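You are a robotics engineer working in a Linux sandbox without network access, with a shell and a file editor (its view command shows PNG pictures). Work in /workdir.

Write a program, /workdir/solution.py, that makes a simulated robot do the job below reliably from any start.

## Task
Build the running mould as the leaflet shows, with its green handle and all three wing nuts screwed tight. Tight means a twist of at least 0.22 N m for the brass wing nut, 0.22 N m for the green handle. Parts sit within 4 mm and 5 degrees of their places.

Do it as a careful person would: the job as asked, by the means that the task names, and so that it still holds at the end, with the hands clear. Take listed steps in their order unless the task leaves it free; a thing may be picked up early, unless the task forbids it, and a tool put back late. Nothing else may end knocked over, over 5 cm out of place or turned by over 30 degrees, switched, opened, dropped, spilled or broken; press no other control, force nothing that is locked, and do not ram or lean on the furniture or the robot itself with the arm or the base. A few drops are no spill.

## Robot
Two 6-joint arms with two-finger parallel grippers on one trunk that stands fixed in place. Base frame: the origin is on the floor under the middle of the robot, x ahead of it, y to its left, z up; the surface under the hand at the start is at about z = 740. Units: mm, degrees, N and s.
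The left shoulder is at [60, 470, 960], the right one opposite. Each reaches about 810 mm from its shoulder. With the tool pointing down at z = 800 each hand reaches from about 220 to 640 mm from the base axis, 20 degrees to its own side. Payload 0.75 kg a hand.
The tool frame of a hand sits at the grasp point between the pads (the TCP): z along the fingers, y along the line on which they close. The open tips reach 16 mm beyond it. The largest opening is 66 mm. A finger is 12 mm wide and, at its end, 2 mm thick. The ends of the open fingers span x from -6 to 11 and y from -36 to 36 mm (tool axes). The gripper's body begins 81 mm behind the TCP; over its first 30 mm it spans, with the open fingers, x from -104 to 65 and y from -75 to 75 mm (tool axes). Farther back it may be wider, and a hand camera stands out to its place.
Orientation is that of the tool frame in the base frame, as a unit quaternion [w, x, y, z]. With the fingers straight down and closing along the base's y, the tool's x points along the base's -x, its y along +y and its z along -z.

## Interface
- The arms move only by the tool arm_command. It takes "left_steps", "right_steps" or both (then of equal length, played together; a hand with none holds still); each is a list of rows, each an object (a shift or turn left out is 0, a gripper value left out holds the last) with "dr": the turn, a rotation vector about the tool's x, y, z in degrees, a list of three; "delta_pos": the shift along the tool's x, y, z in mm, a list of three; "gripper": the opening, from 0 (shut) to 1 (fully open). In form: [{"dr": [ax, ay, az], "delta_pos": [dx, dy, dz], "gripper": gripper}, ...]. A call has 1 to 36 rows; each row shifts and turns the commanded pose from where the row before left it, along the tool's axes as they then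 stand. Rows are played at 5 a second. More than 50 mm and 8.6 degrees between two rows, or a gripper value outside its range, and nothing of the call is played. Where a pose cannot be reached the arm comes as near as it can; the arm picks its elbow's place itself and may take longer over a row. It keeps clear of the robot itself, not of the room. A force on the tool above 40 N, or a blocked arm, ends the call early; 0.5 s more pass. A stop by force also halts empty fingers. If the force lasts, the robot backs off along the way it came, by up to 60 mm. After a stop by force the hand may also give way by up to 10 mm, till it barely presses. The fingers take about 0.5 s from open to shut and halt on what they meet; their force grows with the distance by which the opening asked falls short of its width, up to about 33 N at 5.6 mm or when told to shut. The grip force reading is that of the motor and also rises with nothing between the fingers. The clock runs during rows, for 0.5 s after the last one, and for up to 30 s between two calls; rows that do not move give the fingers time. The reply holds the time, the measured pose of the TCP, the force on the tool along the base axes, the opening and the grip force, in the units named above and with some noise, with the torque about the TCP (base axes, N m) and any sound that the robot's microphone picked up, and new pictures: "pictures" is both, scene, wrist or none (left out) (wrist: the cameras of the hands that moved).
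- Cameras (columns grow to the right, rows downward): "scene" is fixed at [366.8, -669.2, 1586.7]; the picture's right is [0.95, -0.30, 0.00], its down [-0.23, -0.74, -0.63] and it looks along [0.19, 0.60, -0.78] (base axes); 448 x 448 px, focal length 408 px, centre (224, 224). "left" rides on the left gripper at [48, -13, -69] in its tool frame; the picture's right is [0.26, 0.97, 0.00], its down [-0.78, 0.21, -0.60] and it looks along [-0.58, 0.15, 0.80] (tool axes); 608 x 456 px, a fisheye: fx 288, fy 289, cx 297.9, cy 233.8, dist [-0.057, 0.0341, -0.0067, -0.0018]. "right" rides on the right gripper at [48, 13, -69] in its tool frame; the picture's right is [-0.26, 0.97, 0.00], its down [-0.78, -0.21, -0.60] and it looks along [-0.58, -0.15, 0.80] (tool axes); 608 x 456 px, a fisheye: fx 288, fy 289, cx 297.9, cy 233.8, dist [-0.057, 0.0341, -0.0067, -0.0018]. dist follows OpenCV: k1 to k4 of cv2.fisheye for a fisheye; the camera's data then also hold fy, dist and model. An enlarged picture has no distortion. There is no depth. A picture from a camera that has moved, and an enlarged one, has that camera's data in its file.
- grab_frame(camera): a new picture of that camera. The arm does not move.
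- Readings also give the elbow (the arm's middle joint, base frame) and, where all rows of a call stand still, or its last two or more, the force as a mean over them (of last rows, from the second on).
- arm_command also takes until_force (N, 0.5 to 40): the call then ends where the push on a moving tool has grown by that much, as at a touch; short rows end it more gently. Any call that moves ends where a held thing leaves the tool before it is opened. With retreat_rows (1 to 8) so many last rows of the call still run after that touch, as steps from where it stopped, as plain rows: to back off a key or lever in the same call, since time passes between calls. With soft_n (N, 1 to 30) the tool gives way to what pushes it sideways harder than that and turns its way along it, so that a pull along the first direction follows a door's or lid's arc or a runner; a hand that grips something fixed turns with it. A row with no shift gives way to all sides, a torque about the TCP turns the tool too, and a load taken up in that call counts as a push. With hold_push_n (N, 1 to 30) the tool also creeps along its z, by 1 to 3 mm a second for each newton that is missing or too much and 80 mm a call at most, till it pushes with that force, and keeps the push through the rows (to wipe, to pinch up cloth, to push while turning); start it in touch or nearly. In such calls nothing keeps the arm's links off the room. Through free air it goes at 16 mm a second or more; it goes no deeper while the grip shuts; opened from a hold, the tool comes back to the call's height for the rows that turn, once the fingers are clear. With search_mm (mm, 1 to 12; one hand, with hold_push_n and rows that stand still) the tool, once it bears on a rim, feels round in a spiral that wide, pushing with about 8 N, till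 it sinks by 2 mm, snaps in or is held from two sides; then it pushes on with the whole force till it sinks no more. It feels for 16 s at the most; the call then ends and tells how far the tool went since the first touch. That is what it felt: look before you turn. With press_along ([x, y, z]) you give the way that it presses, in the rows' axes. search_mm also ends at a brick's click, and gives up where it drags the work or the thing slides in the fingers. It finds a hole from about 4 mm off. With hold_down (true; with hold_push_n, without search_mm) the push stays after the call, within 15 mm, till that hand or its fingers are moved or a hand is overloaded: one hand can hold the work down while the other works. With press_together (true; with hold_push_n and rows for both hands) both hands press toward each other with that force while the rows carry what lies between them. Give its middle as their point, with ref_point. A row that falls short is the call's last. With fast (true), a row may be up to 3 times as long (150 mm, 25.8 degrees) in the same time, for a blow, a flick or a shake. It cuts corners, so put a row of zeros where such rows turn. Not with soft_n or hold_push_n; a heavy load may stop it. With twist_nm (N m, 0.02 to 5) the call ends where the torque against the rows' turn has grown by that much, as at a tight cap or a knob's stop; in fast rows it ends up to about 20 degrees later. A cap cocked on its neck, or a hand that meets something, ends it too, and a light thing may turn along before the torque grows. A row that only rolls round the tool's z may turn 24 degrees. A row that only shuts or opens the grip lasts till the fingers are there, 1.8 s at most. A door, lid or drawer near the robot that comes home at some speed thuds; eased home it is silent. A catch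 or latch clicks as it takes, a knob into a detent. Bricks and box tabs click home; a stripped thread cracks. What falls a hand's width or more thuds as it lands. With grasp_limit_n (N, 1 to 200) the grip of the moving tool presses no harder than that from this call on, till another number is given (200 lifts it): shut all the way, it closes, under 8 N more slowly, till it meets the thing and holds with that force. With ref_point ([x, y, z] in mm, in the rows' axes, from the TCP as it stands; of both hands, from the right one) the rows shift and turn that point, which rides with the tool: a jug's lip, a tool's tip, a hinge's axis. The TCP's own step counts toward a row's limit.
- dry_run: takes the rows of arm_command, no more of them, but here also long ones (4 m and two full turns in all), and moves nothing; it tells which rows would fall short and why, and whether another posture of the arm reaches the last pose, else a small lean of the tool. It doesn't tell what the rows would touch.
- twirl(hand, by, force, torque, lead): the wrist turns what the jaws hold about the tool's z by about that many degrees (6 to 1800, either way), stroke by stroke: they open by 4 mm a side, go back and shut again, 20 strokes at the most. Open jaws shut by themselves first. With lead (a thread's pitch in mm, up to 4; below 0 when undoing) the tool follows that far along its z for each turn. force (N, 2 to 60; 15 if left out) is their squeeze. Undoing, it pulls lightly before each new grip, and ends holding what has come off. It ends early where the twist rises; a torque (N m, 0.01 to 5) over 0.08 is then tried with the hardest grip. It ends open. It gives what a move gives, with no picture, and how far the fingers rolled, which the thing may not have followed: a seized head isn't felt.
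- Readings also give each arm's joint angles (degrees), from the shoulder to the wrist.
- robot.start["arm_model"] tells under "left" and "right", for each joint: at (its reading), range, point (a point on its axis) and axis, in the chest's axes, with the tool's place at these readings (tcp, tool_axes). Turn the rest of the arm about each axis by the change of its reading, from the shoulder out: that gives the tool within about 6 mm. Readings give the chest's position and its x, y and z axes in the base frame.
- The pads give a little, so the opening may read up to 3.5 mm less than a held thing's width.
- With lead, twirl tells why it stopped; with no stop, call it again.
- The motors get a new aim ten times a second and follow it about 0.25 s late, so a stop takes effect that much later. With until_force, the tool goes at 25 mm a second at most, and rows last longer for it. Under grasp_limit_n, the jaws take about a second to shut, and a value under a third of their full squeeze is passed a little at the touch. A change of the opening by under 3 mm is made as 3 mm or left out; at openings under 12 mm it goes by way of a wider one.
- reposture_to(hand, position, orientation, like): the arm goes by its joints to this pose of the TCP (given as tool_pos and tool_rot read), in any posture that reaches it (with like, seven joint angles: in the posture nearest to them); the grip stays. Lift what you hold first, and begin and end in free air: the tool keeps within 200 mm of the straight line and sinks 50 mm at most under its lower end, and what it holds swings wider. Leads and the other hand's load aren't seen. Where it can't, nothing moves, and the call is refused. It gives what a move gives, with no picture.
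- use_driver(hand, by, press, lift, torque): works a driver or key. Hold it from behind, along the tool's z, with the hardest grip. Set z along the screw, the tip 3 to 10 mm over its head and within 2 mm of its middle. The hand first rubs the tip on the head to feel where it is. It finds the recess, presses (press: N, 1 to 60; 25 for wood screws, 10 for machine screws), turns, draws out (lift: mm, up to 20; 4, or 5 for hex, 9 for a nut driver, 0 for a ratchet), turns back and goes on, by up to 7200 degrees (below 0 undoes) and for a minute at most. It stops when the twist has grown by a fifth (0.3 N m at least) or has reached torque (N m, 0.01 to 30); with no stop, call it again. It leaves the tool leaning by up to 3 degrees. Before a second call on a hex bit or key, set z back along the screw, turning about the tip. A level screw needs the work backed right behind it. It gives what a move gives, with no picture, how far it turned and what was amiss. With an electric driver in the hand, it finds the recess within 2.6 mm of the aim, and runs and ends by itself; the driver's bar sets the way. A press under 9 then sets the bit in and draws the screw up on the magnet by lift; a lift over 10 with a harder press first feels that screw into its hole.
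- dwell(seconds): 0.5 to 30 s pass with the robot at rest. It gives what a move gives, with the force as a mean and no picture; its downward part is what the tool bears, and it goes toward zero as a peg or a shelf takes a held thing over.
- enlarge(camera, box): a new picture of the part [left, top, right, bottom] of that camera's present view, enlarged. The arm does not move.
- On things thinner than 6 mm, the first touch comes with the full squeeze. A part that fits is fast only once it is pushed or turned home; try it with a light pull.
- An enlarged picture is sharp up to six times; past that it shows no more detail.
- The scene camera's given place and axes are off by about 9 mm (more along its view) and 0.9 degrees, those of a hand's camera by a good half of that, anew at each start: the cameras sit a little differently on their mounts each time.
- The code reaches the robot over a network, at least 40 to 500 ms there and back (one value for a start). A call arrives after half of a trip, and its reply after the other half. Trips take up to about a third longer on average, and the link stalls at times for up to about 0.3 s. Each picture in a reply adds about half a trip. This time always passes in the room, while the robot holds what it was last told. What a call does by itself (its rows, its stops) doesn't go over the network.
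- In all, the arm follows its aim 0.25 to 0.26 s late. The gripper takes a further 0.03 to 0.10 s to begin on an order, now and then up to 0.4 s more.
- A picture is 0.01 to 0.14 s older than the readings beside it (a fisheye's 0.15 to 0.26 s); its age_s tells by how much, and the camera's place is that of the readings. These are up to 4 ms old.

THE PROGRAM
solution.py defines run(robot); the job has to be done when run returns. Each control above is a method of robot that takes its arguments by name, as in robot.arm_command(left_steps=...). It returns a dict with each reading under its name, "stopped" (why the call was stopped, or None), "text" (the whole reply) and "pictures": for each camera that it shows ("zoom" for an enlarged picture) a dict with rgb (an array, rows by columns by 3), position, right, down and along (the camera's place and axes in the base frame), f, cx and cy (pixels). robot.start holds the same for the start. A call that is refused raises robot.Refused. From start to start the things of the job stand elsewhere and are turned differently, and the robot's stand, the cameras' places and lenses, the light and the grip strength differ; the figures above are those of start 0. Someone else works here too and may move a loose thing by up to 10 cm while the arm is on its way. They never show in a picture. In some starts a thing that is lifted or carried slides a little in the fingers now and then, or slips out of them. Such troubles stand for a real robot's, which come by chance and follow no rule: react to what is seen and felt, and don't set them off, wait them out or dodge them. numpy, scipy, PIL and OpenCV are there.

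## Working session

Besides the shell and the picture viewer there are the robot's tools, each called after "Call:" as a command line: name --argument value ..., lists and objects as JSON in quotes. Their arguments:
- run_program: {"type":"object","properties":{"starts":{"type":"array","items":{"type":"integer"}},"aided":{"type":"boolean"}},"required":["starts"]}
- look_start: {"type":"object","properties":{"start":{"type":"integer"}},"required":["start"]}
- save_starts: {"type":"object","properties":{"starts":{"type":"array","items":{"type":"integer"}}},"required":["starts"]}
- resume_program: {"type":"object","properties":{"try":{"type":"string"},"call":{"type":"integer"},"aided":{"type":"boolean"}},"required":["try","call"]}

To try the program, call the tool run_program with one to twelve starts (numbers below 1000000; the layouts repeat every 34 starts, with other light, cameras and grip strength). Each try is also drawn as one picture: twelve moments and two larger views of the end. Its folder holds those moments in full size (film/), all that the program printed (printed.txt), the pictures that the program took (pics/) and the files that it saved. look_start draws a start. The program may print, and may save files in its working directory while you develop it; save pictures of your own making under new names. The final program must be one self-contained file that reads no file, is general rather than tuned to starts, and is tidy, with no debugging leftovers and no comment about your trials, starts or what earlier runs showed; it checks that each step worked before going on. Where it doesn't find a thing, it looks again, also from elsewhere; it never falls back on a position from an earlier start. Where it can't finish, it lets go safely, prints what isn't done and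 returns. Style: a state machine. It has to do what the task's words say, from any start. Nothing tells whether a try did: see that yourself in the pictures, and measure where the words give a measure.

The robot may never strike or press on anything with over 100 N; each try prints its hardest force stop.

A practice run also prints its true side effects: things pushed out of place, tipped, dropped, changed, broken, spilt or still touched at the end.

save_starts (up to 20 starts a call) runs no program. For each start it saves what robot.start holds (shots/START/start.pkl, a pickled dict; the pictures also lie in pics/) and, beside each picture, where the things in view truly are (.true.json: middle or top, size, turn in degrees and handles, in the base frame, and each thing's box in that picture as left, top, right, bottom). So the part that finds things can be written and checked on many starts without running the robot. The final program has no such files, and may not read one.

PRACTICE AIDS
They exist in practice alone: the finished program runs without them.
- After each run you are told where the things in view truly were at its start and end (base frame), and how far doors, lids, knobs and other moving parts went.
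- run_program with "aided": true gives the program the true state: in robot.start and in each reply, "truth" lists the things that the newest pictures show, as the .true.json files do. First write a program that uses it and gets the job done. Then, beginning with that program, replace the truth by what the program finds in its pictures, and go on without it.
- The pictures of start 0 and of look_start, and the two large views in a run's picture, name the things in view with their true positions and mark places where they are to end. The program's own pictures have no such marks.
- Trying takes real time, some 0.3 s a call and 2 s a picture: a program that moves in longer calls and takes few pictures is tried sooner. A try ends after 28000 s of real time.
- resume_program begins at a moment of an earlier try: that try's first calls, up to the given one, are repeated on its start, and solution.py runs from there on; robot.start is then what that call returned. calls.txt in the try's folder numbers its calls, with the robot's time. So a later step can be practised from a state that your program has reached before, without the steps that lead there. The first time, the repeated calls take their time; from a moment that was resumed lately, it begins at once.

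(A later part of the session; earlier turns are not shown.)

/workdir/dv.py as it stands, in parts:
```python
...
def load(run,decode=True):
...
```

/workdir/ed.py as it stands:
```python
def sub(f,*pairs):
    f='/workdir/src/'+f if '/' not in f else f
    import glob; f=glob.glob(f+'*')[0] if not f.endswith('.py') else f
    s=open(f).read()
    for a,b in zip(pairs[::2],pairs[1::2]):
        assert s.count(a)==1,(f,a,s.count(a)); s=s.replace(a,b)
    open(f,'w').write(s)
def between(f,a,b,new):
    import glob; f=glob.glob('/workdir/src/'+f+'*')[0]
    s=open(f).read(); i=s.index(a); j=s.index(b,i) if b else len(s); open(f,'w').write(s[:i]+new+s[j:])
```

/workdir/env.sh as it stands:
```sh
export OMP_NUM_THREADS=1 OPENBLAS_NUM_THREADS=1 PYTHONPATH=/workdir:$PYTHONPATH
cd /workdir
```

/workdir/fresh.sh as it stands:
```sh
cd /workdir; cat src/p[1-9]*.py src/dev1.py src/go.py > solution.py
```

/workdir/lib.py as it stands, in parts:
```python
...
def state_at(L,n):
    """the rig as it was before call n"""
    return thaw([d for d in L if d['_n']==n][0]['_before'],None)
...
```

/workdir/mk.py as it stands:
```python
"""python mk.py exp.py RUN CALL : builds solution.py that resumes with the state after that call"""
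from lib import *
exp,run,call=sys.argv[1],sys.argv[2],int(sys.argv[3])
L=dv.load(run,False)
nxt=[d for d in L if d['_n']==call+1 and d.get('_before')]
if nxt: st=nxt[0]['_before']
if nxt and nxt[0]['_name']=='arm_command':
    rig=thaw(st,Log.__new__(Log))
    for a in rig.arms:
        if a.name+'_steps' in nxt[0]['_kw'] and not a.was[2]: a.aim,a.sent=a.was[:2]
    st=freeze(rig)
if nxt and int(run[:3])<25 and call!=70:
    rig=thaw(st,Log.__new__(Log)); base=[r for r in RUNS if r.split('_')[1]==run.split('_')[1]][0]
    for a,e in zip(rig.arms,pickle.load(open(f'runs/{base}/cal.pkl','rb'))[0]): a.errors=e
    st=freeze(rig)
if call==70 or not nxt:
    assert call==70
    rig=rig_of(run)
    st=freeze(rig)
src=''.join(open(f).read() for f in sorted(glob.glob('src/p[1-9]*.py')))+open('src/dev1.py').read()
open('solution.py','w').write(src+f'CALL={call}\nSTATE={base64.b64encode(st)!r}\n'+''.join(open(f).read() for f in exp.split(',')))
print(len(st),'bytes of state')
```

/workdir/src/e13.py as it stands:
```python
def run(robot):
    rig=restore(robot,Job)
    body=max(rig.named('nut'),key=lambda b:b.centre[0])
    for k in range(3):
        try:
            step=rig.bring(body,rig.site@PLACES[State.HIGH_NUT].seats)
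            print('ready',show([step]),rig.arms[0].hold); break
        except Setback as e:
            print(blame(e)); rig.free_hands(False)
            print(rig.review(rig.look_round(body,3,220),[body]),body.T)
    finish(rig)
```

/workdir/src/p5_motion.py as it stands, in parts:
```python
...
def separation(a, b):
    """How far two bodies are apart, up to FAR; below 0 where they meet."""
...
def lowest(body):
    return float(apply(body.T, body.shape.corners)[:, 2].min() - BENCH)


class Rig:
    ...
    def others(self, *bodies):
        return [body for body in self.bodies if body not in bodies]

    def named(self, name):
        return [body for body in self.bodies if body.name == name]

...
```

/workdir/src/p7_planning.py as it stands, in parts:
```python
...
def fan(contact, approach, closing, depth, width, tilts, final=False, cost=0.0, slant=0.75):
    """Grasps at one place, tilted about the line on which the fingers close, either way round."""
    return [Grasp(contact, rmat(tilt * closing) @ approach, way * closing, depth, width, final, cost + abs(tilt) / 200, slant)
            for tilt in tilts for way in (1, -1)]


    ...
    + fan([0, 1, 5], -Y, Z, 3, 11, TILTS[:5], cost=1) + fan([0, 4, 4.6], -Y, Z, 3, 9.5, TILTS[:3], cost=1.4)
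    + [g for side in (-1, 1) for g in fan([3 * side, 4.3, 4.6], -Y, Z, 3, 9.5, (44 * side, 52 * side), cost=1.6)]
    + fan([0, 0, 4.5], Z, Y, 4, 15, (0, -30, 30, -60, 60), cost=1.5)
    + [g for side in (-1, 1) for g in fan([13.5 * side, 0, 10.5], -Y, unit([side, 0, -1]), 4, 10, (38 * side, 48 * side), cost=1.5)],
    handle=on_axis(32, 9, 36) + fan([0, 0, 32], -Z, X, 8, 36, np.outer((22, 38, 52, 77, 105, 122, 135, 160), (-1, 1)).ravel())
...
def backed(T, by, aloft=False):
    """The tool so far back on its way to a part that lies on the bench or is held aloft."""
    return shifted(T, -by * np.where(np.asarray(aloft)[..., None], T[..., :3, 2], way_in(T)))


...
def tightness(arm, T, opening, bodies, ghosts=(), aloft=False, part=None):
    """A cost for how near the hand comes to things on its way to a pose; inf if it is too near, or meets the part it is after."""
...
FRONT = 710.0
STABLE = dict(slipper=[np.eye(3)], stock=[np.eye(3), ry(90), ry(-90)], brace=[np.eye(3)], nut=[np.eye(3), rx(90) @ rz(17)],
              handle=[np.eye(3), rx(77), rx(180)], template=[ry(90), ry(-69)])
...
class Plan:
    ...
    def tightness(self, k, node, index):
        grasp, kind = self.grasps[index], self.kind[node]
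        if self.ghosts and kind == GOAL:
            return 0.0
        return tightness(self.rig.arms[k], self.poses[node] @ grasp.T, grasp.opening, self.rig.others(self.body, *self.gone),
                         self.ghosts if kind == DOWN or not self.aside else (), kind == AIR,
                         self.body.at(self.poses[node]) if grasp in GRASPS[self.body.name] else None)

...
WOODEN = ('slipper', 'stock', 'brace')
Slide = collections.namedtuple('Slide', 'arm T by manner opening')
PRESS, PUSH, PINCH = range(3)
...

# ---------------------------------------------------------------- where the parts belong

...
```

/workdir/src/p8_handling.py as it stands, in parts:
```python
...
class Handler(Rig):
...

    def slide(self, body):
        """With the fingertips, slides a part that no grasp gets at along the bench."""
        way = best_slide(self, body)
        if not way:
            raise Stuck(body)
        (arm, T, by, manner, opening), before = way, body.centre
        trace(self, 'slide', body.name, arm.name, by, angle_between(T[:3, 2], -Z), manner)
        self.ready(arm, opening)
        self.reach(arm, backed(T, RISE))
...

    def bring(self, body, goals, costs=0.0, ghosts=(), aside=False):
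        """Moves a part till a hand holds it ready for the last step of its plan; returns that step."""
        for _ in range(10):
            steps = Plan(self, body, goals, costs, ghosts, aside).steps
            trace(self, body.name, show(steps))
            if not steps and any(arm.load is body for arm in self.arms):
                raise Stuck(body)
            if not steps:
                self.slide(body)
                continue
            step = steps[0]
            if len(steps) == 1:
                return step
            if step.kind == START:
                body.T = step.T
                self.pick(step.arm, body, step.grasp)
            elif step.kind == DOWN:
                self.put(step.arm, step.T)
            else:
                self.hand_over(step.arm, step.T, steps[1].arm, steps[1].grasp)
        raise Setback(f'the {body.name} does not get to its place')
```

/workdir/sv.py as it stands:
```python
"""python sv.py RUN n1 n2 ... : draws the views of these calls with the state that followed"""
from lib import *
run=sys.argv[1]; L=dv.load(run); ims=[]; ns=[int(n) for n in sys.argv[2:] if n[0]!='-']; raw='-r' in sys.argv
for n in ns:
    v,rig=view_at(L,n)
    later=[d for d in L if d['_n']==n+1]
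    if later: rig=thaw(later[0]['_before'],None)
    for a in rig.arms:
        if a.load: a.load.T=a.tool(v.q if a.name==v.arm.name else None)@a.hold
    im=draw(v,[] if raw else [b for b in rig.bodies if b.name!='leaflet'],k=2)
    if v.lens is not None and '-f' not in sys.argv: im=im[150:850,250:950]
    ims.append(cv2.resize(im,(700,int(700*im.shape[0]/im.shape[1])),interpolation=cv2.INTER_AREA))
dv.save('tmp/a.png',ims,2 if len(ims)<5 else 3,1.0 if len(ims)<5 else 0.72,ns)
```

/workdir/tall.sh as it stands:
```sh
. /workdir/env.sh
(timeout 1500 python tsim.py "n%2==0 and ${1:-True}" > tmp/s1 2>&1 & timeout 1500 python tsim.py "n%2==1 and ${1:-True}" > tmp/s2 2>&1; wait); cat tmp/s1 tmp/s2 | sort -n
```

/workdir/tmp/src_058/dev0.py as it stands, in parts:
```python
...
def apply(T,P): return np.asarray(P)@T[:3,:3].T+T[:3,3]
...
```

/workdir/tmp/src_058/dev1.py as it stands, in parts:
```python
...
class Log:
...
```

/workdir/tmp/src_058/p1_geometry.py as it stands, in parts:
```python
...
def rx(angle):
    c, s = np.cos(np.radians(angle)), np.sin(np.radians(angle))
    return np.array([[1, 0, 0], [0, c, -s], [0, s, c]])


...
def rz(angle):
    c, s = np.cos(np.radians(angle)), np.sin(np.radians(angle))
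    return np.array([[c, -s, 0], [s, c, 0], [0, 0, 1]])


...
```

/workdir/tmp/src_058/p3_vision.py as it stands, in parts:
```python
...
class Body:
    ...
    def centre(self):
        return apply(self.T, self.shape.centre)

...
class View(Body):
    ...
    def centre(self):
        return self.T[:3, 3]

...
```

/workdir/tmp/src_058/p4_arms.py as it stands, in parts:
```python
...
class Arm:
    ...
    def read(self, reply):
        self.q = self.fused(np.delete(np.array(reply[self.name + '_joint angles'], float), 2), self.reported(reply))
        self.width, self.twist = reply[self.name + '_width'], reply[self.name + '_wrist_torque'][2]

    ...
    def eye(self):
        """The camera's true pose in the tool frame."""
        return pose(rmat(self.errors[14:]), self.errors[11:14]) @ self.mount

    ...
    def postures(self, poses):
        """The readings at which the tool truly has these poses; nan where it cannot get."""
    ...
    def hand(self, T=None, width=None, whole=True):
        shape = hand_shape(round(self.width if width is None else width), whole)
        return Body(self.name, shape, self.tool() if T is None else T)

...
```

```bash
. /workdir/env.sh; cd /workdir; cat > t_r.py <<'E'
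from lib import *
for run in ('059_start38','060_start38','061_start38'):
  L=dv.load(run)
  for d in L:
    if 215<=d['_n']<=226:
        nut=[t for t in d.get('truth') or [] if 'nut' in t['name'] and t['centre'][0]>600]
        print(run,d['_n'],d['_name'],d.get('right_tool_pos'),d.get('right_width'),d.get('stopped'),[(t['centre'],t.get('turn'),t.get('size')) for t in nut])
E
timeout 500 python t_r.py;  python sv.py 061_start38 215 
```

```text
059_start38 215 grab_frame None None None [([782.0, -396.0, 748.0], None, [41.0, 15.0, 19.0])]
059_start38 216 arm_command [765.5, -395.5, 771.7] 33.5 None [([782.0, -396.0, 748.0], None, [41.0, 15.0, 19.0])]
059_start38 217 arm_command [765.5, -395.6, 771.8] 33.5 None [([782.0, -396.0, 748.0], None, [41.0, 15.0, 19.0])]
059_start38 218 grab_frame None None None [([782.0, -396.0, 748.0], None, [41.0, 15.0, 19.0])]
059_start38 219 arm_command [766.2, -395.1, 756.3] 33.5 None [([782.0, -396.0, 748.0], None, [41.0, 15.0, 19.0])]
059_start38 220 arm_command [766.8, -395.8, 757.3] 9.0 None [([781.0, -408.0, 749.0], None, [41.0, 15.0, 19.0])]
059_start38 221 arm_command [766.9, -395.9, 757.5] 34.0 None [([780.0, -406.0, 747.0], None, [41.0, 15.0, 19.0])]
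059_start38 222 dwell [766.8, -395.8, 757.5] 34.0 None [([780.0, -406.0, 747.0], None, [41.0, 15.0, 19.0])]
060_start38 215 grab_frame None None None [([782.0, -396.0, 748.0], None, [41.0, 15.0, 19.0])]
060_start38 216 arm_command [765.9, -394.4, 772.6] 33.5 None [([782.0, -396.0, 748.0], None, [41.0, 15.0, 19.0])]
060_start38 217 arm_command [766.1, -394.4, 772.9] 33.5 None [([782.0, -396.0, 748.0], None, [41.0, 15.0, 19.0])]
060_start38 218 grab_frame None None None [([782.0, -396.0, 748.0], None, [41.0, 15.0, 19.0])]
060_start38 219 arm_command [766.3, -394.5, 755.5] 33.5 None [([782.0, -396.0, 748.0], None, [41.0, 15.0, 19.0])]
060_start38 220 arm_command [767.9, -395.5, 758.6] 33.5 None [([782.0, -396.0, 748.0], None, [41.0, 15.0, 19.0])]
060_start38 221 arm_command [766.3, -396.4, 756.0] 33.5 None [([782.0, -396.0, 748.0], None, [41.0, 15.0, 19.0])]
060_start38 222 arm_command [766.3, -395.4, 756.6] 33.5 None [([782.0, -396.0, 748.0], None, [41.0, 15.0, 19.0])]
060_start38 223 arm_command [766.4, -395.0, 756.7] 9.0 None [([782.0, -407.0, 748.0], None, [41.0, 15.0, 19.0])]
060_start38 224 arm_command [767.1, -394.6, 757.5] 34.0 None [([783.0, -409.0, 747.0], None, [41.0, 15.0, 19.0])]
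060_start38 225 arm_command [767.1, -394.7, 757.5] 50.0 None [([783.0, -409.0, 747.0], None, [41.0, 15.0, 19.0])]
060_start38 226 arm_command [766.8, -393.9, 793.1] 50.0 None [([783.0, -409.0, 747.0], None, [41.0, 15.0, 19.0])]
061_start38 215 grab_frame None None None [([782.0, -396.0, 748.0], None, [41.0, 15.0, 19.0])]
061_start38 216 arm_command [763.0, -393.6, 771.7] 33.5 None [([782.0, -396.0, 748.0], None, [41.0, 15.0, 19.0])]
061_start38 217 arm_command [761.1, -396.5, 767.2] 33.5 None [([782.0, -396.0, 748.0], None, [41.0, 15.0, 19.0])]
061_start38 218 arm_command [763.7, -392.7, 771.2] 33.5 None [([782.0, -396.0, 748.0], None, [41.0, 15.0, 19.0])]
061_start38 219 arm_command [763.9, -394.2, 770.8] 33.5 None [([782.0, -396.0, 748.0], None, [41.0, 15.0, 19.0])]
061_start38 220 arm_command [763.7, -393.5, 756.4] 33.5 None [([782.0, -396.0, 748.0], None, [41.0, 15.0, 19.0])]
061_start38 221 arm_command [764.3, -393.7, 757.2] 0.0 None [([788.0, -414.0, 747.0], None, [41.0, 15.0, 19.0])]
061_start38 222 arm_command [611.6, -389.6, 766.1] 0.0 None [([788.0, -414.0, 747.0], None, [41.0, 15.0, 19.0])]
061_start38 223 arm_command [611.9, -388.7, 766.4] 0.0 None [([788.0, -414.0, 747.0], None, [41.0, 15.0, 19.0])]
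061_start38 224 arm_command [611.5, -388.7, 766.1] 34.0 None [([788.0, -414.0, 747.0], None, [41.0, 15.0, 19.0])]
061_start38 225 arm_command [612.7, -388.0, 802.4] 34.0 None [([788.0, -414.0, 747.0], None, [41.0, 15.0, 19.0])]
061_start38 226 arm_command [613.1, -388.7, 803.2] 66.0 None [([788.0, -414.0, 747.0], None, [41.0, 15.0, 19.0])]
```

```bash
. /workdir/env.sh; cd /workdir; cat > t_r.py <<'E'
from lib import *
L=dv.load('061_start38'); rig=state_at(L,216); rig.robot=Log.__new__(Log)
body=max(rig.named('nut'),key=lambda b:b.centre[0]);arm=rig.arms[1]; print(body.T)
for c,tilt in (((3,4.3),52),((-0.5,4.3),52),((-1,8.1),50),((-1,8.1),54),((-3,8.1),50),((-3,8.1),54),((-3,7.3),54)):
  for g in fan([*c,4.6],-Y,Z,3,9.5,[tilt]):
    T=body.T@g.T
    tip=apply(g.T,[[-2.3,0,16],[8.3,0,16]])[:,:2]
    print(c,tilt,tip.ravel(),'h',round(lowest(arm.hand(T,g.opening)),1),arm.postures(T)[1:3],[round(separation(arm.hand(backed(T,b),g.opening),body),1) for b in (0,20,45)],[arm.postures(backed(T,b))[1].round(1) for b in (0,20,45)],tightness(arm,T,g.opening,rig.others(body),part=body))
E
timeout 500 python t_r.py
```

```text
[[   1.      0.     -0.07  788.61]
 [  -0.07   -0.     -1.   -380.44]
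 [  -0.      1.     -0.    747.29]
 [   0.      0.      0.      1.  ]]
(3, 4.3) 52 [ 2.1  -1.72  8.63  6.63] h -15.4 [69.   46.94] [1.2, 9.1, 32.7] [np.float64(69.0), np.float64(66.3), np.float64(63.2)] inf
(3, 4.3) 52 [ 8.63  6.63  2.1  -1.72] h 5.5 [69.41 45.08] [2.0, 9.1, 32.7] [np.float64(69.4), np.float64(66.7), np.float64(63.7)] 0.0
(-0.5, 4.3) 52 [-1.4  -1.72  5.13  6.63] h -15.4 [68.05 48.96] [0.2, 9.0, 32.6] [np.float64(68.1), np.float64(65.4), np.float64(62.3)] inf
(-0.5, 4.3) 52 [ 5.13  6.63 -1.4  -1.72] h 5.5 [68.41 47.2 ] [1.0, 9.0, 31.9] [np.float64(68.4), np.float64(65.8), np.float64(62.7)] inf
(-1, 8.1) 50 [-2.11  2.11  4.7  10.23] h -6.0 [67.85 47.33] [3.3, 12.5, 35.8] [np.float64(67.9), np.float64(65.3), np.float64(62.3)] 0.0
(-1, 8.1) 50 [ 4.7  10.23 -2.11  2.11] h 9.4 [68.35 45.33] [3.8, 12.1, 34.5] [np.float64(68.3), np.float64(65.8), np.float64(62.9)] 0.0
(-1, 8.1) 54 [-1.69  2.05  4.54 10.62] h -17.1 [67.11 51.44] [2.9, 12.3, 36.3] [np.float64(67.1), np.float64(64.4), np.float64(61.3)] 0.0
(-1, 8.1) 54 [ 4.54 10.62 -1.69  2.05] h 9.3 [67.33 49.91] [3.3, 12.3, 36.0] [np.float64(67.3), np.float64(64.7), np.float64(61.7)] 0.0
(-3, 8.1) 50 [-4.11  2.11  2.7  10.23] h -6.0 [67.3  48.49] [2.7, 12.3, 35.2] [np.float64(67.3), np.float64(64.7), np.float64(61.8)] 0.0
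(-3, 8.1) 50 [ 2.7  10.23 -4.11  2.11] h 9.4 [67.77 46.55] [3.0, 12.3, 33.8] [np.float64(67.8), np.float64(65.2), np.float64(62.3)] 0.0
(-3, 8.1) 54 [-3.69  2.05  2.54 10.62] h -17.1 [66.62 52.49] [2.7, 12.5, 36.6] [np.float64(66.6), np.float64(64.0), np.float64(60.9)] 0.0
(-3, 8.1) 54 [ 2.54 10.62 -3.69  2.05] h 9.3 [66.82 51.  ] [2.8, 12.1, 35.4] [np.float64(66.8), np.float64(64.2), np.float64(61.2)] 0.0
(-3, 7.3) 54 [-3.69  1.25  2.54  9.82] h -17.9 [66.73 52.42] [2.0, 11.8, 35.8] [np.float64(66.7), np.float64(64.1), np.float64(61.0)] 0.0
(-3, 7.3) 54 [ 2.54  9.82 -3.69  1.25] h 8.5 [66.93 50.94] [2.6, 11.3, 34.6] [np.float64(66.9), np.float64(64.3), np.float64(61.3)] 0.0
```

```bash
. /workdir/env.sh; cd /workdir; cat > tmp/e1.py <<'E'
from ed import *
old7=open('tmp/src_058/p7_planning.py').read(); old8=open('tmp/src_058/p8_handling.py').read()
def cut(s,a,b): i=s.index(a); return s[i:s.index(b,i)]
a,b='Slide = collections','# ---------------------------------------------------------------- where the parts belong'
between('p7',a,b,cut(old7,a,b))
a,b='    def slide(self','    def bring('
between('p8',a,b,cut(old8,a,b))
sub('p7','''    + [g for side in (-1, 1) for g in fan([3 * side, 4.3, 4.6], -Y, Z, 3, 9.5, (44 * side, 52 * side), cost=1.6)]
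''','''    + [g for side in (-1, 1) for g in fan([3 * side, 4.3, 4.6], -Y, Z, 3, 9.5, (44 * side, 52 * side), cost=1.6)]
    + [g for side in (-1, 1) for g in fan([-side, 7, 4.6], -Y, Z, 3, 9.5, [54 * side], cost=2.8)]
''')
E
python tmp/e1.py; diff -r src tmp/src_058 | grep -c '^[<>]'; python mk.py src/e13.py 058_start38 210
```

```text
26
5698 bytes of state
```

Call:
resume_program --try "058_start38" --call 210 --aided true

```text
start 38: the program ran to its end; ended at 547 s after 27 calls; force stops 0; side effects: none; picture: runs/062_start38/film.png
truly, at the start (base frame, mm): mould slipper middle [526.0, -266.0, 791.0], turned 1.0 degrees; mould stock middle [414.0, 195.0, 791.0], turned -98.0 degrees; zinc template middle [556.0, 410.0, 744.0], turned -113.0 degrees; red brace middle [406.0, -102.0, 746.0], turned -100.0 degrees; red brace middle [535.0, 17.0, 746.0], turned 64.0 degrees; green handle middle [489.0, -527.0, 757.0], turned -24.0 degrees; brass wing nut middle [443.0, -348.0, 748.0], turned 163.0 degrees; brass wing nut middle [782.0, -396.0, 748.0], turned -5.0 degrees; brass wing nut middle [525.0, -163.0, 748.0], turned -39.0 degrees; template rest middle [487.0, 300.0, 781.0], turned -90.0 degrees
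truly, at the end (base frame, mm): mould slipper middle [399.0, 77.0, 791.0], turned 40.0 degrees; mould stock middle [344.0, 441.0, 791.0], turned -31.0 degrees; zinc template middle [556.0, 410.0, 744.0], turned -113.0 degrees; red brace middle [406.0, -102.0, 746.0], turned -100.0 degrees; red brace middle [535.0, 17.0, 746.0], turned 64.0 degrees; green handle middle [489.0, -527.0, 757.0], turned -24.0 degrees; brass wing nut middle [443.0, -348.0, 748.0], turned 163.0 degrees; brass wing nut middle [782.0, -396.0, 748.0], turned -5.0 degrees; template rest middle [487.0, 300.0, 781.0], turned -90.0 degrees; leaflet middle [786.0, -53.0, 873.0], turned -91.0 degrees
Stuck bring:2130>slide:2097 : there is no free way to move the nut
[] [[   1.      0.02   -0.06  787.62]
 [  -0.06   -0.     -1.   -380.56]
 [  -0.02    1.     -0.    747.76]
 [   0.      0.      0.      1.  ]]
Stuck bring:2130>slide:2097 : there is no free way to move the nut
[] [[   1.      0.02   -0.07  787.61]
 [  -0.07   -0.02   -1.   -380.25]
 [  -0.02    1.     -0.02  747.66]
 [   0.      0.      0.      1.  ]]
Stuck bring:2130>slide:2097 : there is no free way to move the nut
[] [[   1.      0.02   -0.07  787.6 ]
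 [  -0.07   -0.03   -1.   -380.3 ]
 [  -0.02    1.     -0.03  747.96]
 [   0.      0.      0.      1.  ]]
```

```bash
. /workdir/env.sh; cd /workdir; cat runs/062_start38/trace.txt | cut -c1-200
```

```text
[210] nut 
[219] nut 
[228] nut 
```

```bash
. /workdir/env.sh; cd /workdir; cat > tmp/e1.py <<'E'
from ed import *
sub('p7','nut=[np.eye(3), rx(90) @ rz(17)],','nut=[np.eye(3), rx(90) @ rz(17), rx(90) @ rz(-17)],')
E
python tmp/e1.py; python mk.py src/e13.py 058_start38 210
```

```text
5698 bytes of state
```

Call:
resume_program --try "058_start38" --call 210 --aided true

```text
start 38: the program ran to its end; ended at 607 s after 65 calls; force stops 0; side effects: horse nut1 is still touched; picture: runs/063_start38/film.png
truly, at the start (base frame, mm): mould slipper middle [526.0, -266.0, 791.0], turned 1.0 degrees; mould stock middle [414.0, 195.0, 791.0], turned -98.0 degrees; zinc template middle [556.0, 410.0, 744.0], turned -113.0 degrees; red brace middle [406.0, -102.0, 746.0], turned -100.0 degrees; red brace middle [535.0, 17.0, 746.0], turned 64.0 degrees; green handle middle [489.0, -527.0, 757.0], turned -24.0 degrees; brass wing nut middle [443.0, -348.0, 748.0], turned 163.0 degrees; brass wing nut middle [782.0, -396.0, 748.0], turned -5.0 degrees; brass wing nut middle [525.0, -163.0, 748.0], turned -39.0 degrees; template rest middle [487.0, 300.0, 781.0], turned -90.0 degrees
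truly, at the end (base frame, mm): mould slipper middle [399.0, 77.0, 791.0], turned 40.0 degrees; mould stock middle [344.0, 441.0, 791.0], turned -31.0 degrees; zinc template middle [556.0, 410.0, 744.0], turned -113.0 degrees; red brace middle [406.0, -102.0, 746.0], turned -100.0 degrees; red brace middle [535.0, 17.0, 746.0], turned 64.0 degrees; green handle middle [489.0, -527.0, 757.0], turned -24.0 degrees; brass wing nut middle [443.0, -348.0, 748.0], turned 163.0 degrees; brass wing nut middle [619.0, 516.0, 794.0], turned -151.0 degrees; brass wing nut middle [525.0, -163.0, 748.0], turned -39.0 degrees; template rest middle [487.0, 300.0, 781.0], turned -90.0 degrees; drying plaster roundel middle [880.0, 500.0, 753.0], turned -90.0 degrees; cornice sample middle [880.0, 330.0, 751.0], turned -82.0 degrees
ready lG(484,151|t0) [[ 0.    1.    0.    0.64]
 [ 1.   -0.   -0.    0.48]
 [-0.    0.   -1.   20.64]
 [ 0.    0.    0.    1.  ]]
```

```bash
. /workdir/env.sh; cd /workdir; cat runs/063_start38/trace.txt | cut -c1-200
```

```text
[210] nut rS(787,-381|t52) rD(610,-400|t37) rD(610,-400|t17) rA(329,-34|t38) lA(329,-34|t99) lD(620,520|t45) lD(620,520|t0) lG(484,151|t0)
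[215] confirm nut 0.74 [ 2.17  0.19 -0.27  1.1  -2.01  2.21]
[218] confirm nut 0.70 [-0.13  0.13  0.38  0.25 -0.15 -0.17]
[226] inspect nut 0.69 [  0.53   0.1   -1.84  -0.1  -15.88   0.5 ] 8.20 [0. 0. 0.]
[226] nut rA(432,-40|t84) lA(432,-40|t42) lD(620,520|t45) lD(620,520|t0) lG(484,151|t0)
[230] inspect nut 0.76 [-0.    0.15  0.12 -1.14  0.29 -0.34] 8.20 [0. 0. 0.]
[235] taker sees 0.81 [ 1.02 -0.37 -1.88  1.21 -1.12 -0.52]
[241] taker sees 0.71 [-0.01 -0.07 -0.13 -0.16  0.27 -0.07]
[249] inspect nut 0.76 [-0.02  0.38 -0.12  0.19  0.58 -0.3 ] 39.50 [0. 0. 0.]
[249] nut lD(620,520|t46) lD(620,520|t0) lG(484,151|t0)
[253] inspect nut 0.73 [-0.22  0.04  0.27  0.69 -0.77  0.29] 39.50 [0. 0. 0.]
[259] confirm nut 0.84 [-0.91  0.14 -0.58 -0.71 -0.2  -0.35]
[259] nut lS(619,520|t1) lG(484,151|t0)
[263] confirm nut 0.73 [-1.15  0.58 -0.07  1.32 -0.04 -0.17]
[266] confirm nut 0.72 [-0.3  -0.19  0.12 -0.01  0.4   0.29]
[274] inspect nut 0.61 [-0.35  0.48 -0.48 -0.09 -0.25 -0.09] 39.20 [0. 0. 0.]
[274] nut lG(484,151|t0)
```

```bash
. /workdir/env.sh; cd /workdir; timeout 500 bash tall.sh "n in (4,13)" | tail -5; bash fresh.sh; rm -rf tmp/src_064; cp -r src tmp/src_064; df -h /workdir | tail -1
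```

```text
4 73s [400.  80.] 40  st~5 sl6 | st2l te10HHl ha10ddddl[1.2] br3r br7Hl nu5ddr[0.2] nu22ddHddl[0.0] nu9ddl[0.2]
13 166s [300.  60.] -80  sl3 PUSH-te(inf>0.0,50) nu~14H | st2l te8ddHr ha7ddr[1.0] br8Hl br2r nu2l[0.1] nu5ddr[0.1] nu10ddddl[0.1]
/dev/vda        252G   20G   62G  24% /
```

Call:
run_program --starts '[68,71,74,72,81,79,89,91,94,77,93]' --aided true

```text
start 68: the program ran to its end; ended at 2234 s after 1321 calls; force stops 0; side effects: none; picture: runs/064_start68/film.png
truly, at the start (base frame, mm): mould slipper middle [542.0, 8.0, 791.0], turned -57.0 degrees; mould stock middle [481.0, 213.0, 791.0], turned -78.0 degrees; zinc template middle [455.0, 308.0, 789.0], turned -93.0 degrees; red brace middle [476.0, -281.0, 746.0], turned 84.0 degrees; red brace middle [578.0, -305.0, 746.0], turned 95.0 degrees; green handle middle [621.0, -152.0, 757.0], turned 7.0 degrees; brass wing nut middle [362.0, 53.0, 748.0], turned -103.0 degrees; brass wing nut middle [365.0, -423.0, 748.0], turned -66.0 degrees; brass wing nut middle [673.0, -383.0, 748.0], turned -175.0 degrees; template rest middle [456.0, 308.0, 781.0], turned -93.0 degrees
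truly, at the end (base frame, mm): mould slipper middle [330.0, -76.0, 791.0], turned -106.0 degrees; mould stock middle [393.0, -93.0, 791.0], turned -105.0 degrees; zinc template middle [405.0, -96.0, 777.0], turned -105.0 degrees; red brace middle [414.0, -41.0, 818.0], turned -53.0 degrees; red brace middle [384.0, -147.0, 830.0], turned 23.0 degrees; green handle middle [338.0, -78.0, 834.0], turned 101.0 degrees; brass wing nut middle [360.0, 30.0, 834.0], turned 150.0 degrees; brass wing nut middle [300.0, -181.0, 846.0], turned 50.0 degrees; brass wing nut middle [466.0, -113.0, 845.0], turned 68.0 degrees
All steps are done.

start 71: the program ran to its end; ended at 3252 s after 1797 calls; force stops 0; side effects: none; picture: runs/064_start71/film.png
truly, at the start (base frame, mm): mould slipper middle [386.0, 17.0, 791.0], turned 76.0 degrees; mould stock middle [596.0, 116.0, 791.0], turned -118.0 degrees; zinc template middle [625.0, 407.0, 748.0], turned 168.0 degrees; red brace middle [616.0, -127.0, 746.0], turned 118.0 degrees; red brace middle [588.0, -460.0, 746.0], turned 127.0 degrees; green handle middle [434.0, -368.0, 757.0], turned 63.0 degrees; brass wing nut middle [442.0, -302.0, 748.0], turned -173.0 degrees; brass wing nut middle [363.0, -382.0, 748.0], turned -8.0 degrees; brass wing nut middle [461.0, -242.0, 748.0], turned -119.0 degrees; template rest middle [581.0, 295.0, 781.0], turned -104.0 degrees
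truly, at the end (base frame, mm): mould slipper middle [338.0, -75.0, 791.0], turned -103.0 degrees; mould stock middle [400.0, -90.0, 791.0], turned -103.0 degrees; zinc template middle [412.0, -92.0, 777.0], turned -103.0 degrees; red brace middle [419.0, -37.0, 818.0], turned -51.0 degrees; red brace middle [395.0, -143.0, 830.0], turned -154.0 degrees; green handle middle [346.0, -77.0, 834.0], turned 77.0 degrees; brass wing nut middle [313.0, -182.0, 846.0], turned -113.0 degrees; brass wing nut middle [474.0, -106.0, 845.0], turned -126.0 degrees; brass wing nut middle [363.0, 32.0, 834.0], turned -49.0 degrees
LOW_BRACE: the brace does not go over its studs
All steps are done.

start 74: the program ran to its end; ended at 2491 s after 1347 calls; force stops 0; side effects: none; picture: runs/064_start74/film.png
truly, at the start (base frame, mm): mould slipper middle [535.0, 0.0, 791.0], turned -33.0 degrees; mould stock middle [586.0, 239.0, 791.0], turned -109.0 degrees; zinc template middle [454.0, 182.0, 744.0], turned -98.0 degrees; red brace middle [679.0, -314.0, 746.0], turned -81.0 degrees; red brace middle [480.0, -204.0, 746.0], turned 2.0 degrees; green handle middle [551.0, -424.0, 757.0], turned -122.0 degrees; brass wing nut middle [418.0, -343.0, 748.0], turned 139.0 degrees; brass wing nut middle [372.0, -112.0, 748.0], turned 62.0 degrees; brass wing nut middle [546.0, -148.0, 748.0], turned -159.0 degrees; template rest middle [488.0, 350.0, 781.0], turned -90.0 degrees
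truly, at the end (base frame, mm): mould slipper middle [334.0, -43.0, 791.0], turned -102.0 degrees; mould stock middle [398.0, -57.0, 791.0], turned -102.0 degrees; zinc template middle [410.0, -59.0, 777.0], turned -102.0 degrees; red brace middle [392.0, -111.0, 830.0], turned 26.0 degrees; red brace middle [415.0, -4.0, 818.0], turned -50.0 degrees; green handle middle [342.0, -45.0, 834.0], turned 118.0 degrees; brass wing nut middle [311.0, -151.0, 846.0], turned -108.0 degrees; brass wing nut middle [358.0, 64.0, 834.0], turned -29.0 degrees; brass wing nut middle [600.0, -66.0, 746.0], turned 169.0 degrees
STOCK_NUT: the nut is not where it was
STOCK_NUT: there is no free way to move the nut
STOCK_NUT: there is no free way to move the nut
STOCK_NUT: there is no free way to move the nut
Not done: stock nut

start 72: the program ran to its end; ended at 3352 s after 1791 calls; force stops 0; side effects: none; picture: runs/064_start72/film.png
truly, at the start (base frame, mm): mould slipper middle [526.0, -266.0, 791.0], turned 1.0 degrees; mould stock middle [414.0, 195.0, 791.0], turned -98.0 degrees; zinc template middle [556.0, 410.0, 744.0], turned -113.0 degrees; red brace middle [406.0, -102.0, 746.0], turned -100.0 degrees; red brace middle [535.0, 17.0, 746.0], turned 64.0 degrees; green handle middle [489.0, -527.0, 757.0], turned -25.0 degrees; brass wing nut middle [443.0, -348.0, 748.0], turned 163.0 degrees; brass wing nut middle [782.0, -396.0, 748.0], turned -5.0 degrees; brass wing nut middle [525.0, -163.0, 748.0], turned -39.0 degrees; template rest middle [488.0, 300.0, 781.0], turned -90.0 degrees
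truly, at the end (base frame, mm): mould slipper middle [387.0, 102.0, 791.0], turned 28.0 degrees; mould stock middle [357.0, 158.0, 791.0], turned 28.0 degrees; zinc template middle [351.0, 169.0, 777.0], turned 28.0 degrees; red brace middle [306.0, 138.0, 818.0], turned -100.0 degrees; red brace middle [403.0, 188.0, 830.0], turned 157.0 degrees; green handle middle [383.0, 109.0, 834.0], turned 64.0 degrees; brass wing nut middle [290.0, 50.0, 834.0], turned -115.0 degrees; brass wing nut middle [484.0, 154.0, 846.0], turned -27.0 degrees; brass wing nut middle [321.0, 225.0, 845.0], turned -43.0 degrees
STOCK_NUT: the nut is not on its stud
STOCK_NUT: the nut has slipped out of the fingers
RECOVER: the slipper is not where it was
RECOVER: the slipper is nowhere to be seen
Not done: stock nut

start 81: the program ran to its end; ended at 2970 s after 1598 calls; force stops 0; side effects: none; picture: runs/064_start81/film.png
truly, at the start (base frame, mm): mould slipper middle [434.0, -39.0, 791.0], turned 177.0 degrees; mould stock middle [534.0, 129.0, 791.0], turned -126.0 degrees; zinc template middle [626.0, 369.0, 744.0], turned -99.0 degrees; red brace middle [609.0, -95.0, 746.0], turned -93.0 degrees; red brace middle [515.0, -384.0, 746.0], turned 110.0 degrees; green handle middle [389.0, -276.0, 757.0], turned 180.0 degrees; brass wing nut middle [466.0, -225.0, 748.0], turned -99.0 degrees; brass wing nut middle [419.0, -116.0, 748.0], turned 147.0 degrees; brass wing nut middle [413.0, -498.0, 748.0], turned -149.0 degrees; template rest middle [552.0, 290.0, 781.0], turned -87.0 degrees
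truly, at the end (base frame, mm): mould slipper middle [300.0, 69.0, 791.0], turned -81.0 degrees; mould stock middle [365.0, 78.0, 791.0], turned -81.0 degrees; zinc template middle [376.0, 80.0, 777.0], turned -82.0 degrees; red brace middle [361.0, 133.0, 818.0], turned 151.0 degrees; red brace middle [379.0, 26.0, 830.0], turned 47.0 degrees; green handle middle [308.0, 70.0, 834.0], turned -140.0 degrees; brass wing nut middle [440.0, 90.0, 845.0], turned -28.0 degrees; brass wing nut middle [283.0, 178.0, 834.0], turned -26.0 degrees; brass wing nut middle [318.0, -40.0, 846.0], turned -98.0 degrees
TEMPLATE: the template has slipped out of the fingers
All steps are done.

start 79: the program ran to its end; ended at 2217 s after 1386 calls; force stops 0; side effects: none; picture: runs/064_start79/film.png
truly, at the start (base frame, mm): mould slipper middle [437.0, -50.0, 791.0], turned 62.0 degrees; mould stock middle [478.0, 421.0, 791.0], turned -93.0 degrees; zinc template middle [373.0, 251.0, 744.0], turned -160.0 degrees; red brace middle [539.0, 197.0, 746.0], turned -33.0 degrees; red brace middle [653.0, -207.0, 746.0], turned 13.0 degrees; green handle middle [297.0, -167.0, 757.0], turned 98.0 degrees; brass wing nut middle [294.0, -61.0, 748.0], turned 72.0 degrees; brass wing nut middle [469.0, -289.0, 748.0], turned -2.0 degrees; brass wing nut middle [579.0, -48.0, 748.0], turned 178.0 degrees
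truly, at the end (base frame, mm): mould slipper middle [336.0, 56.0, 791.0], turned -61.0 degrees; mould stock middle [391.0, 87.0, 791.0], turned -61.0 degrees; zinc template middle [402.0, 93.0, 777.0], turned -61.0 degrees; red brace middle [371.0, 138.0, 818.0], turned -9.0 degrees; red brace middle [424.0, 43.0, 830.0], turned 68.0 degrees; green handle middle [343.0, 60.0, 834.0], turned -28.0 degrees; brass wing nut middle [282.0, 152.0, 834.0], turned -30.0 degrees; brass wing nut middle [390.0, -40.0, 846.0], turned 75.0 degrees; brass wing nut middle [457.0, 124.0, 845.0], turned -40.0 degrees; template rest middle [438.0, 500.0, 781.0], turned -90.0 degrees
All steps are done.

start 89: the program ran to its end; ended at 2904 s after 1417 calls; force stops 0; side effects: none; picture: runs/064_start89/film.png
truly, at the start (base frame, mm): mould slipper middle [578.0, -63.0, 791.0], turned -102.0 degrees; mould stock middle [482.0, 128.0, 791.0], turned -87.0 degrees; zinc template middle [443.0, 428.0, 748.0], turned -119.0 degrees; red brace middle [341.0, -112.0, 746.0], turned -127.0 degrees; red brace middle [489.0, -300.0, 746.0], turned -31.0 degrees; green handle middle [336.0, -340.0, 757.0], turned -82.0 degrees; brass wing nut middle [257.0, -455.0, 748.0], turned 104.0 degrees; brass wing nut middle [553.0, -407.0, 748.0], turned -117.0 degrees; brass wing nut middle [539.0, -468.0, 748.0], turned -152.0 degrees; template rest middle [469.0, 312.0, 781.0], turned -65.0 degrees
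truly, at the end (base frame, mm): mould slipper middle [319.0, -72.0, 791.0], turned -114.0 degrees; mould stock middle [378.0, -98.0, 791.0], turned -114.0 degrees; zinc template middle [389.0, -103.0, 777.0], turned -114.0 degrees; red brace middle [361.0, -149.0, 830.0], turned 15.0 degrees; red brace middle [405.0, -50.0, 818.0], turned -62.0 degrees; green handle middle [326.0, -76.0, 834.0], turned 173.0 degrees; brass wing nut middle [274.0, -173.0, 846.0], turned 69.0 degrees; brass wing nut middle [363.0, 28.0, 834.0], turned -114.0 degrees; brass wing nut middle [447.0, -128.0, 845.0], turned 41.0 degrees
All steps are done.

start 91: the program ran to its end; ended at 2189 s after 1341 calls; force stops 0; side effects: none; picture: runs/064_start91/film.png
truly, at the start (base frame, mm): mould slipper middle [429.0, 30.0, 791.0], turned -70.0 degrees; mould stock middle [424.0, 222.0, 791.0], turned -87.0 degrees; zinc template middle [506.0, 464.0, 744.0], turned -92.0 degrees; red brace middle [606.0, 56.0, 746.0], turned 64.0 degrees; red brace middle [494.0, -287.0, 746.0], turned -157.0 degrees; green handle middle [534.0, -162.0, 757.0], turned 40.0 degrees; brass wing nut middle [411.0, -159.0, 748.0], turned 79.0 degrees; brass wing nut middle [306.0, -276.0, 748.0], turned 120.0 degrees; brass wing nut middle [602.0, -80.0, 748.0], turned -31.0 degrees; template rest middle [488.0, 350.0, 781.0], turned -90.0 degrees
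truly, at the end (base frame, mm): mould slipper middle [365.0, 55.0, 791.0], turned -62.0 degrees; mould stock middle [421.0, 85.0, 791.0], turned -62.0 degrees; zinc template middle [432.0, 91.0, 777.0], turned -62.0 degrees; red brace middle [401.0, 136.0, 818.0], turned -10.0 degrees; red brace middle [452.0, 40.0, 830.0], turned 66.0 degrees; green handle middle [372.0, 59.0, 834.0], turned 137.0 degrees; brass wing nut middle [313.0, 152.0, 834.0], turned 150.0 degrees; brass wing nut middle [417.0, -42.0, 846.0], turned 69.0 degrees; brass wing nut middle [488.0, 120.0, 845.0], turned 157.0 degrees
All steps are done.

start 94: the program ran to its end; ended at 2300 s after 1402 calls; force stops 0; side effects: none; picture: runs/064_start94/film.png
truly, at the start (base frame, mm): mould slipper middle [437.0, -67.0, 791.0], turned 122.0 degrees; mould stock middle [517.0, 100.0, 791.0], turned -93.0 degrees; zinc template middle [476.0, 317.0, 785.0], turned -94.0 degrees; red brace middle [691.0, -446.0, 746.0], turned -88.0 degrees; red brace middle [498.0, -456.0, 746.0], turned -64.0 degrees; green handle middle [485.0, -254.0, 757.0], turned 81.0 degrees; brass wing nut middle [386.0, -238.0, 748.0], turned 123.0 degrees; brass wing nut middle [333.0, -421.0, 748.0], turned 173.0 degrees; brass wing nut middle [614.0, -161.0, 748.0], turned -74.0 degrees; template rest middle [567.0, 310.0, 781.0], turned -94.0 degrees
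truly, at the end (base frame, mm): mould slipper middle [294.0, -52.0, 791.0], turned -106.0 degrees; mould stock middle [356.0, -70.0, 791.0], turned -106.0 degrees; zinc template middle [368.0, -73.0, 777.0], turned -106.0 degrees; red brace middle [376.0, -18.0, 818.0], turned -54.0 degrees; red brace middle [347.0, -122.0, 830.0], turned 23.0 degrees; green handle middle [302.0, -54.0, 834.0], turned 155.0 degrees; brass wing nut middle [324.0, 54.0, 834.0], turned -37.0 degrees; brass wing nut middle [265.0, -158.0, 846.0], turned -107.0 degrees; brass wing nut middle [429.0, -90.0, 845.0], turned 59.0 degrees
LOW_NUT: the nut is not where it was
All steps are done.

start 77: the program ran to its end; ended at 2689 s after 1706 calls; force stops 0; side effects: none; picture: runs/064_start77/film.png
truly, at the start (base frame, mm): mould slipper middle [479.0, 119.0, 791.0], turned 81.0 degrees; mould stock middle [466.0, 302.0, 791.0], turned -87.0 degrees; zinc template middle [621.0, 569.0, 752.0], turned 110.0 degrees; red brace middle [670.0, -104.0, 746.0], turned 74.0 degrees; red brace middle [719.0, -243.0, 746.0], turned 0.0 degrees; green handle middle [610.0, -414.0, 757.0], turned -3.0 degrees; brass wing nut middle [388.0, -186.0, 748.0], turned 1.0 degrees; brass wing nut middle [465.0, -114.0, 748.0], turned 63.0 degrees; brass wing nut middle [601.0, -307.0, 748.0], turned -25.0 degrees; template rest middle [633.0, 408.0, 781.0], turned -65.0 degrees
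truly, at the end (base frame, mm): mould slipper middle [377.0, 96.0, 791.0], turned -82.0 degrees; mould stock middle [441.0, 104.0, 791.0], turned -82.0 degrees; zinc template middle [453.0, 105.0, 777.0], turned -82.0 degrees; red brace middle [440.0, 160.0, 818.0], turned 150.0 degrees; red brace middle [454.0, 52.0, 830.0], turned 46.0 degrees; green handle middle [385.0, 97.0, 834.0], turned 30.0 degrees; brass wing nut middle [393.0, -13.0, 846.0], turned -121.0 degrees; brass wing nut middle [362.0, 205.0, 834.0], turned -14.0 degrees; brass wing nut middle [516.0, 114.0, 845.0], turned -33.0 degrees
STOCK_NUT: the nut does not get to its place
STOCK_NUT: the left arm cannot reach [514. 102. 860.]
All steps are done.

start 93: the program ran to its end; ended at 2228 s after 1364 calls; force stops 0; side effects: none; picture: runs/064_start93/film.png
truly, at the start (base frame, mm): mould slipper middle [470.0, -7.0, 791.0], turned -28.0 degrees; mould stock middle [519.0, 141.0, 791.0], turned -104.0 degrees; zinc template middle [398.0, 373.0, 783.0], turned -33.0 degrees; red brace middle [447.0, -196.0, 746.0], turned -37.0 degrees; red brace middle [335.0, -437.0, 746.0], turned -53.0 degrees; green handle middle [595.0, -163.0, 757.0], turned 156.0 degrees; brass wing nut middle [669.0, -350.0, 748.0], turned -159.0 degrees; brass wing nut middle [461.0, -402.0, 748.0], turned -44.0 degrees; brass wing nut middle [275.0, -207.0, 748.0], turned -34.0 degrees; template rest middle [363.0, 315.0, 781.0], turned -100.0 degrees
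truly, at the end (base frame, mm): mould slipper middle [363.0, -21.0, 791.0], turned -43.0 degrees; mould stock middle [407.0, 27.0, 791.0], turned -43.0 degrees; zinc template middle [415.0, 35.0, 777.0], turned -43.0 degrees; red brace middle [370.0, 69.0, 818.0], turned -171.0 degrees; red brace middle [451.0, -6.0, 830.0], turned -95.0 degrees; green handle middle [368.0, -15.0, 834.0], turned -6.0 degrees; brass wing nut middle [459.0, 82.0, 845.0], turned -46.0 degrees; brass wing nut middle [443.0, -96.0, 846.0], turned -131.0 degrees; brass wing nut middle [282.0, 55.0, 834.0], turned -34.0 degrees; template rest middle [363.0, 315.0, 781.0], turned -100.0 degrees
All steps are done.
```

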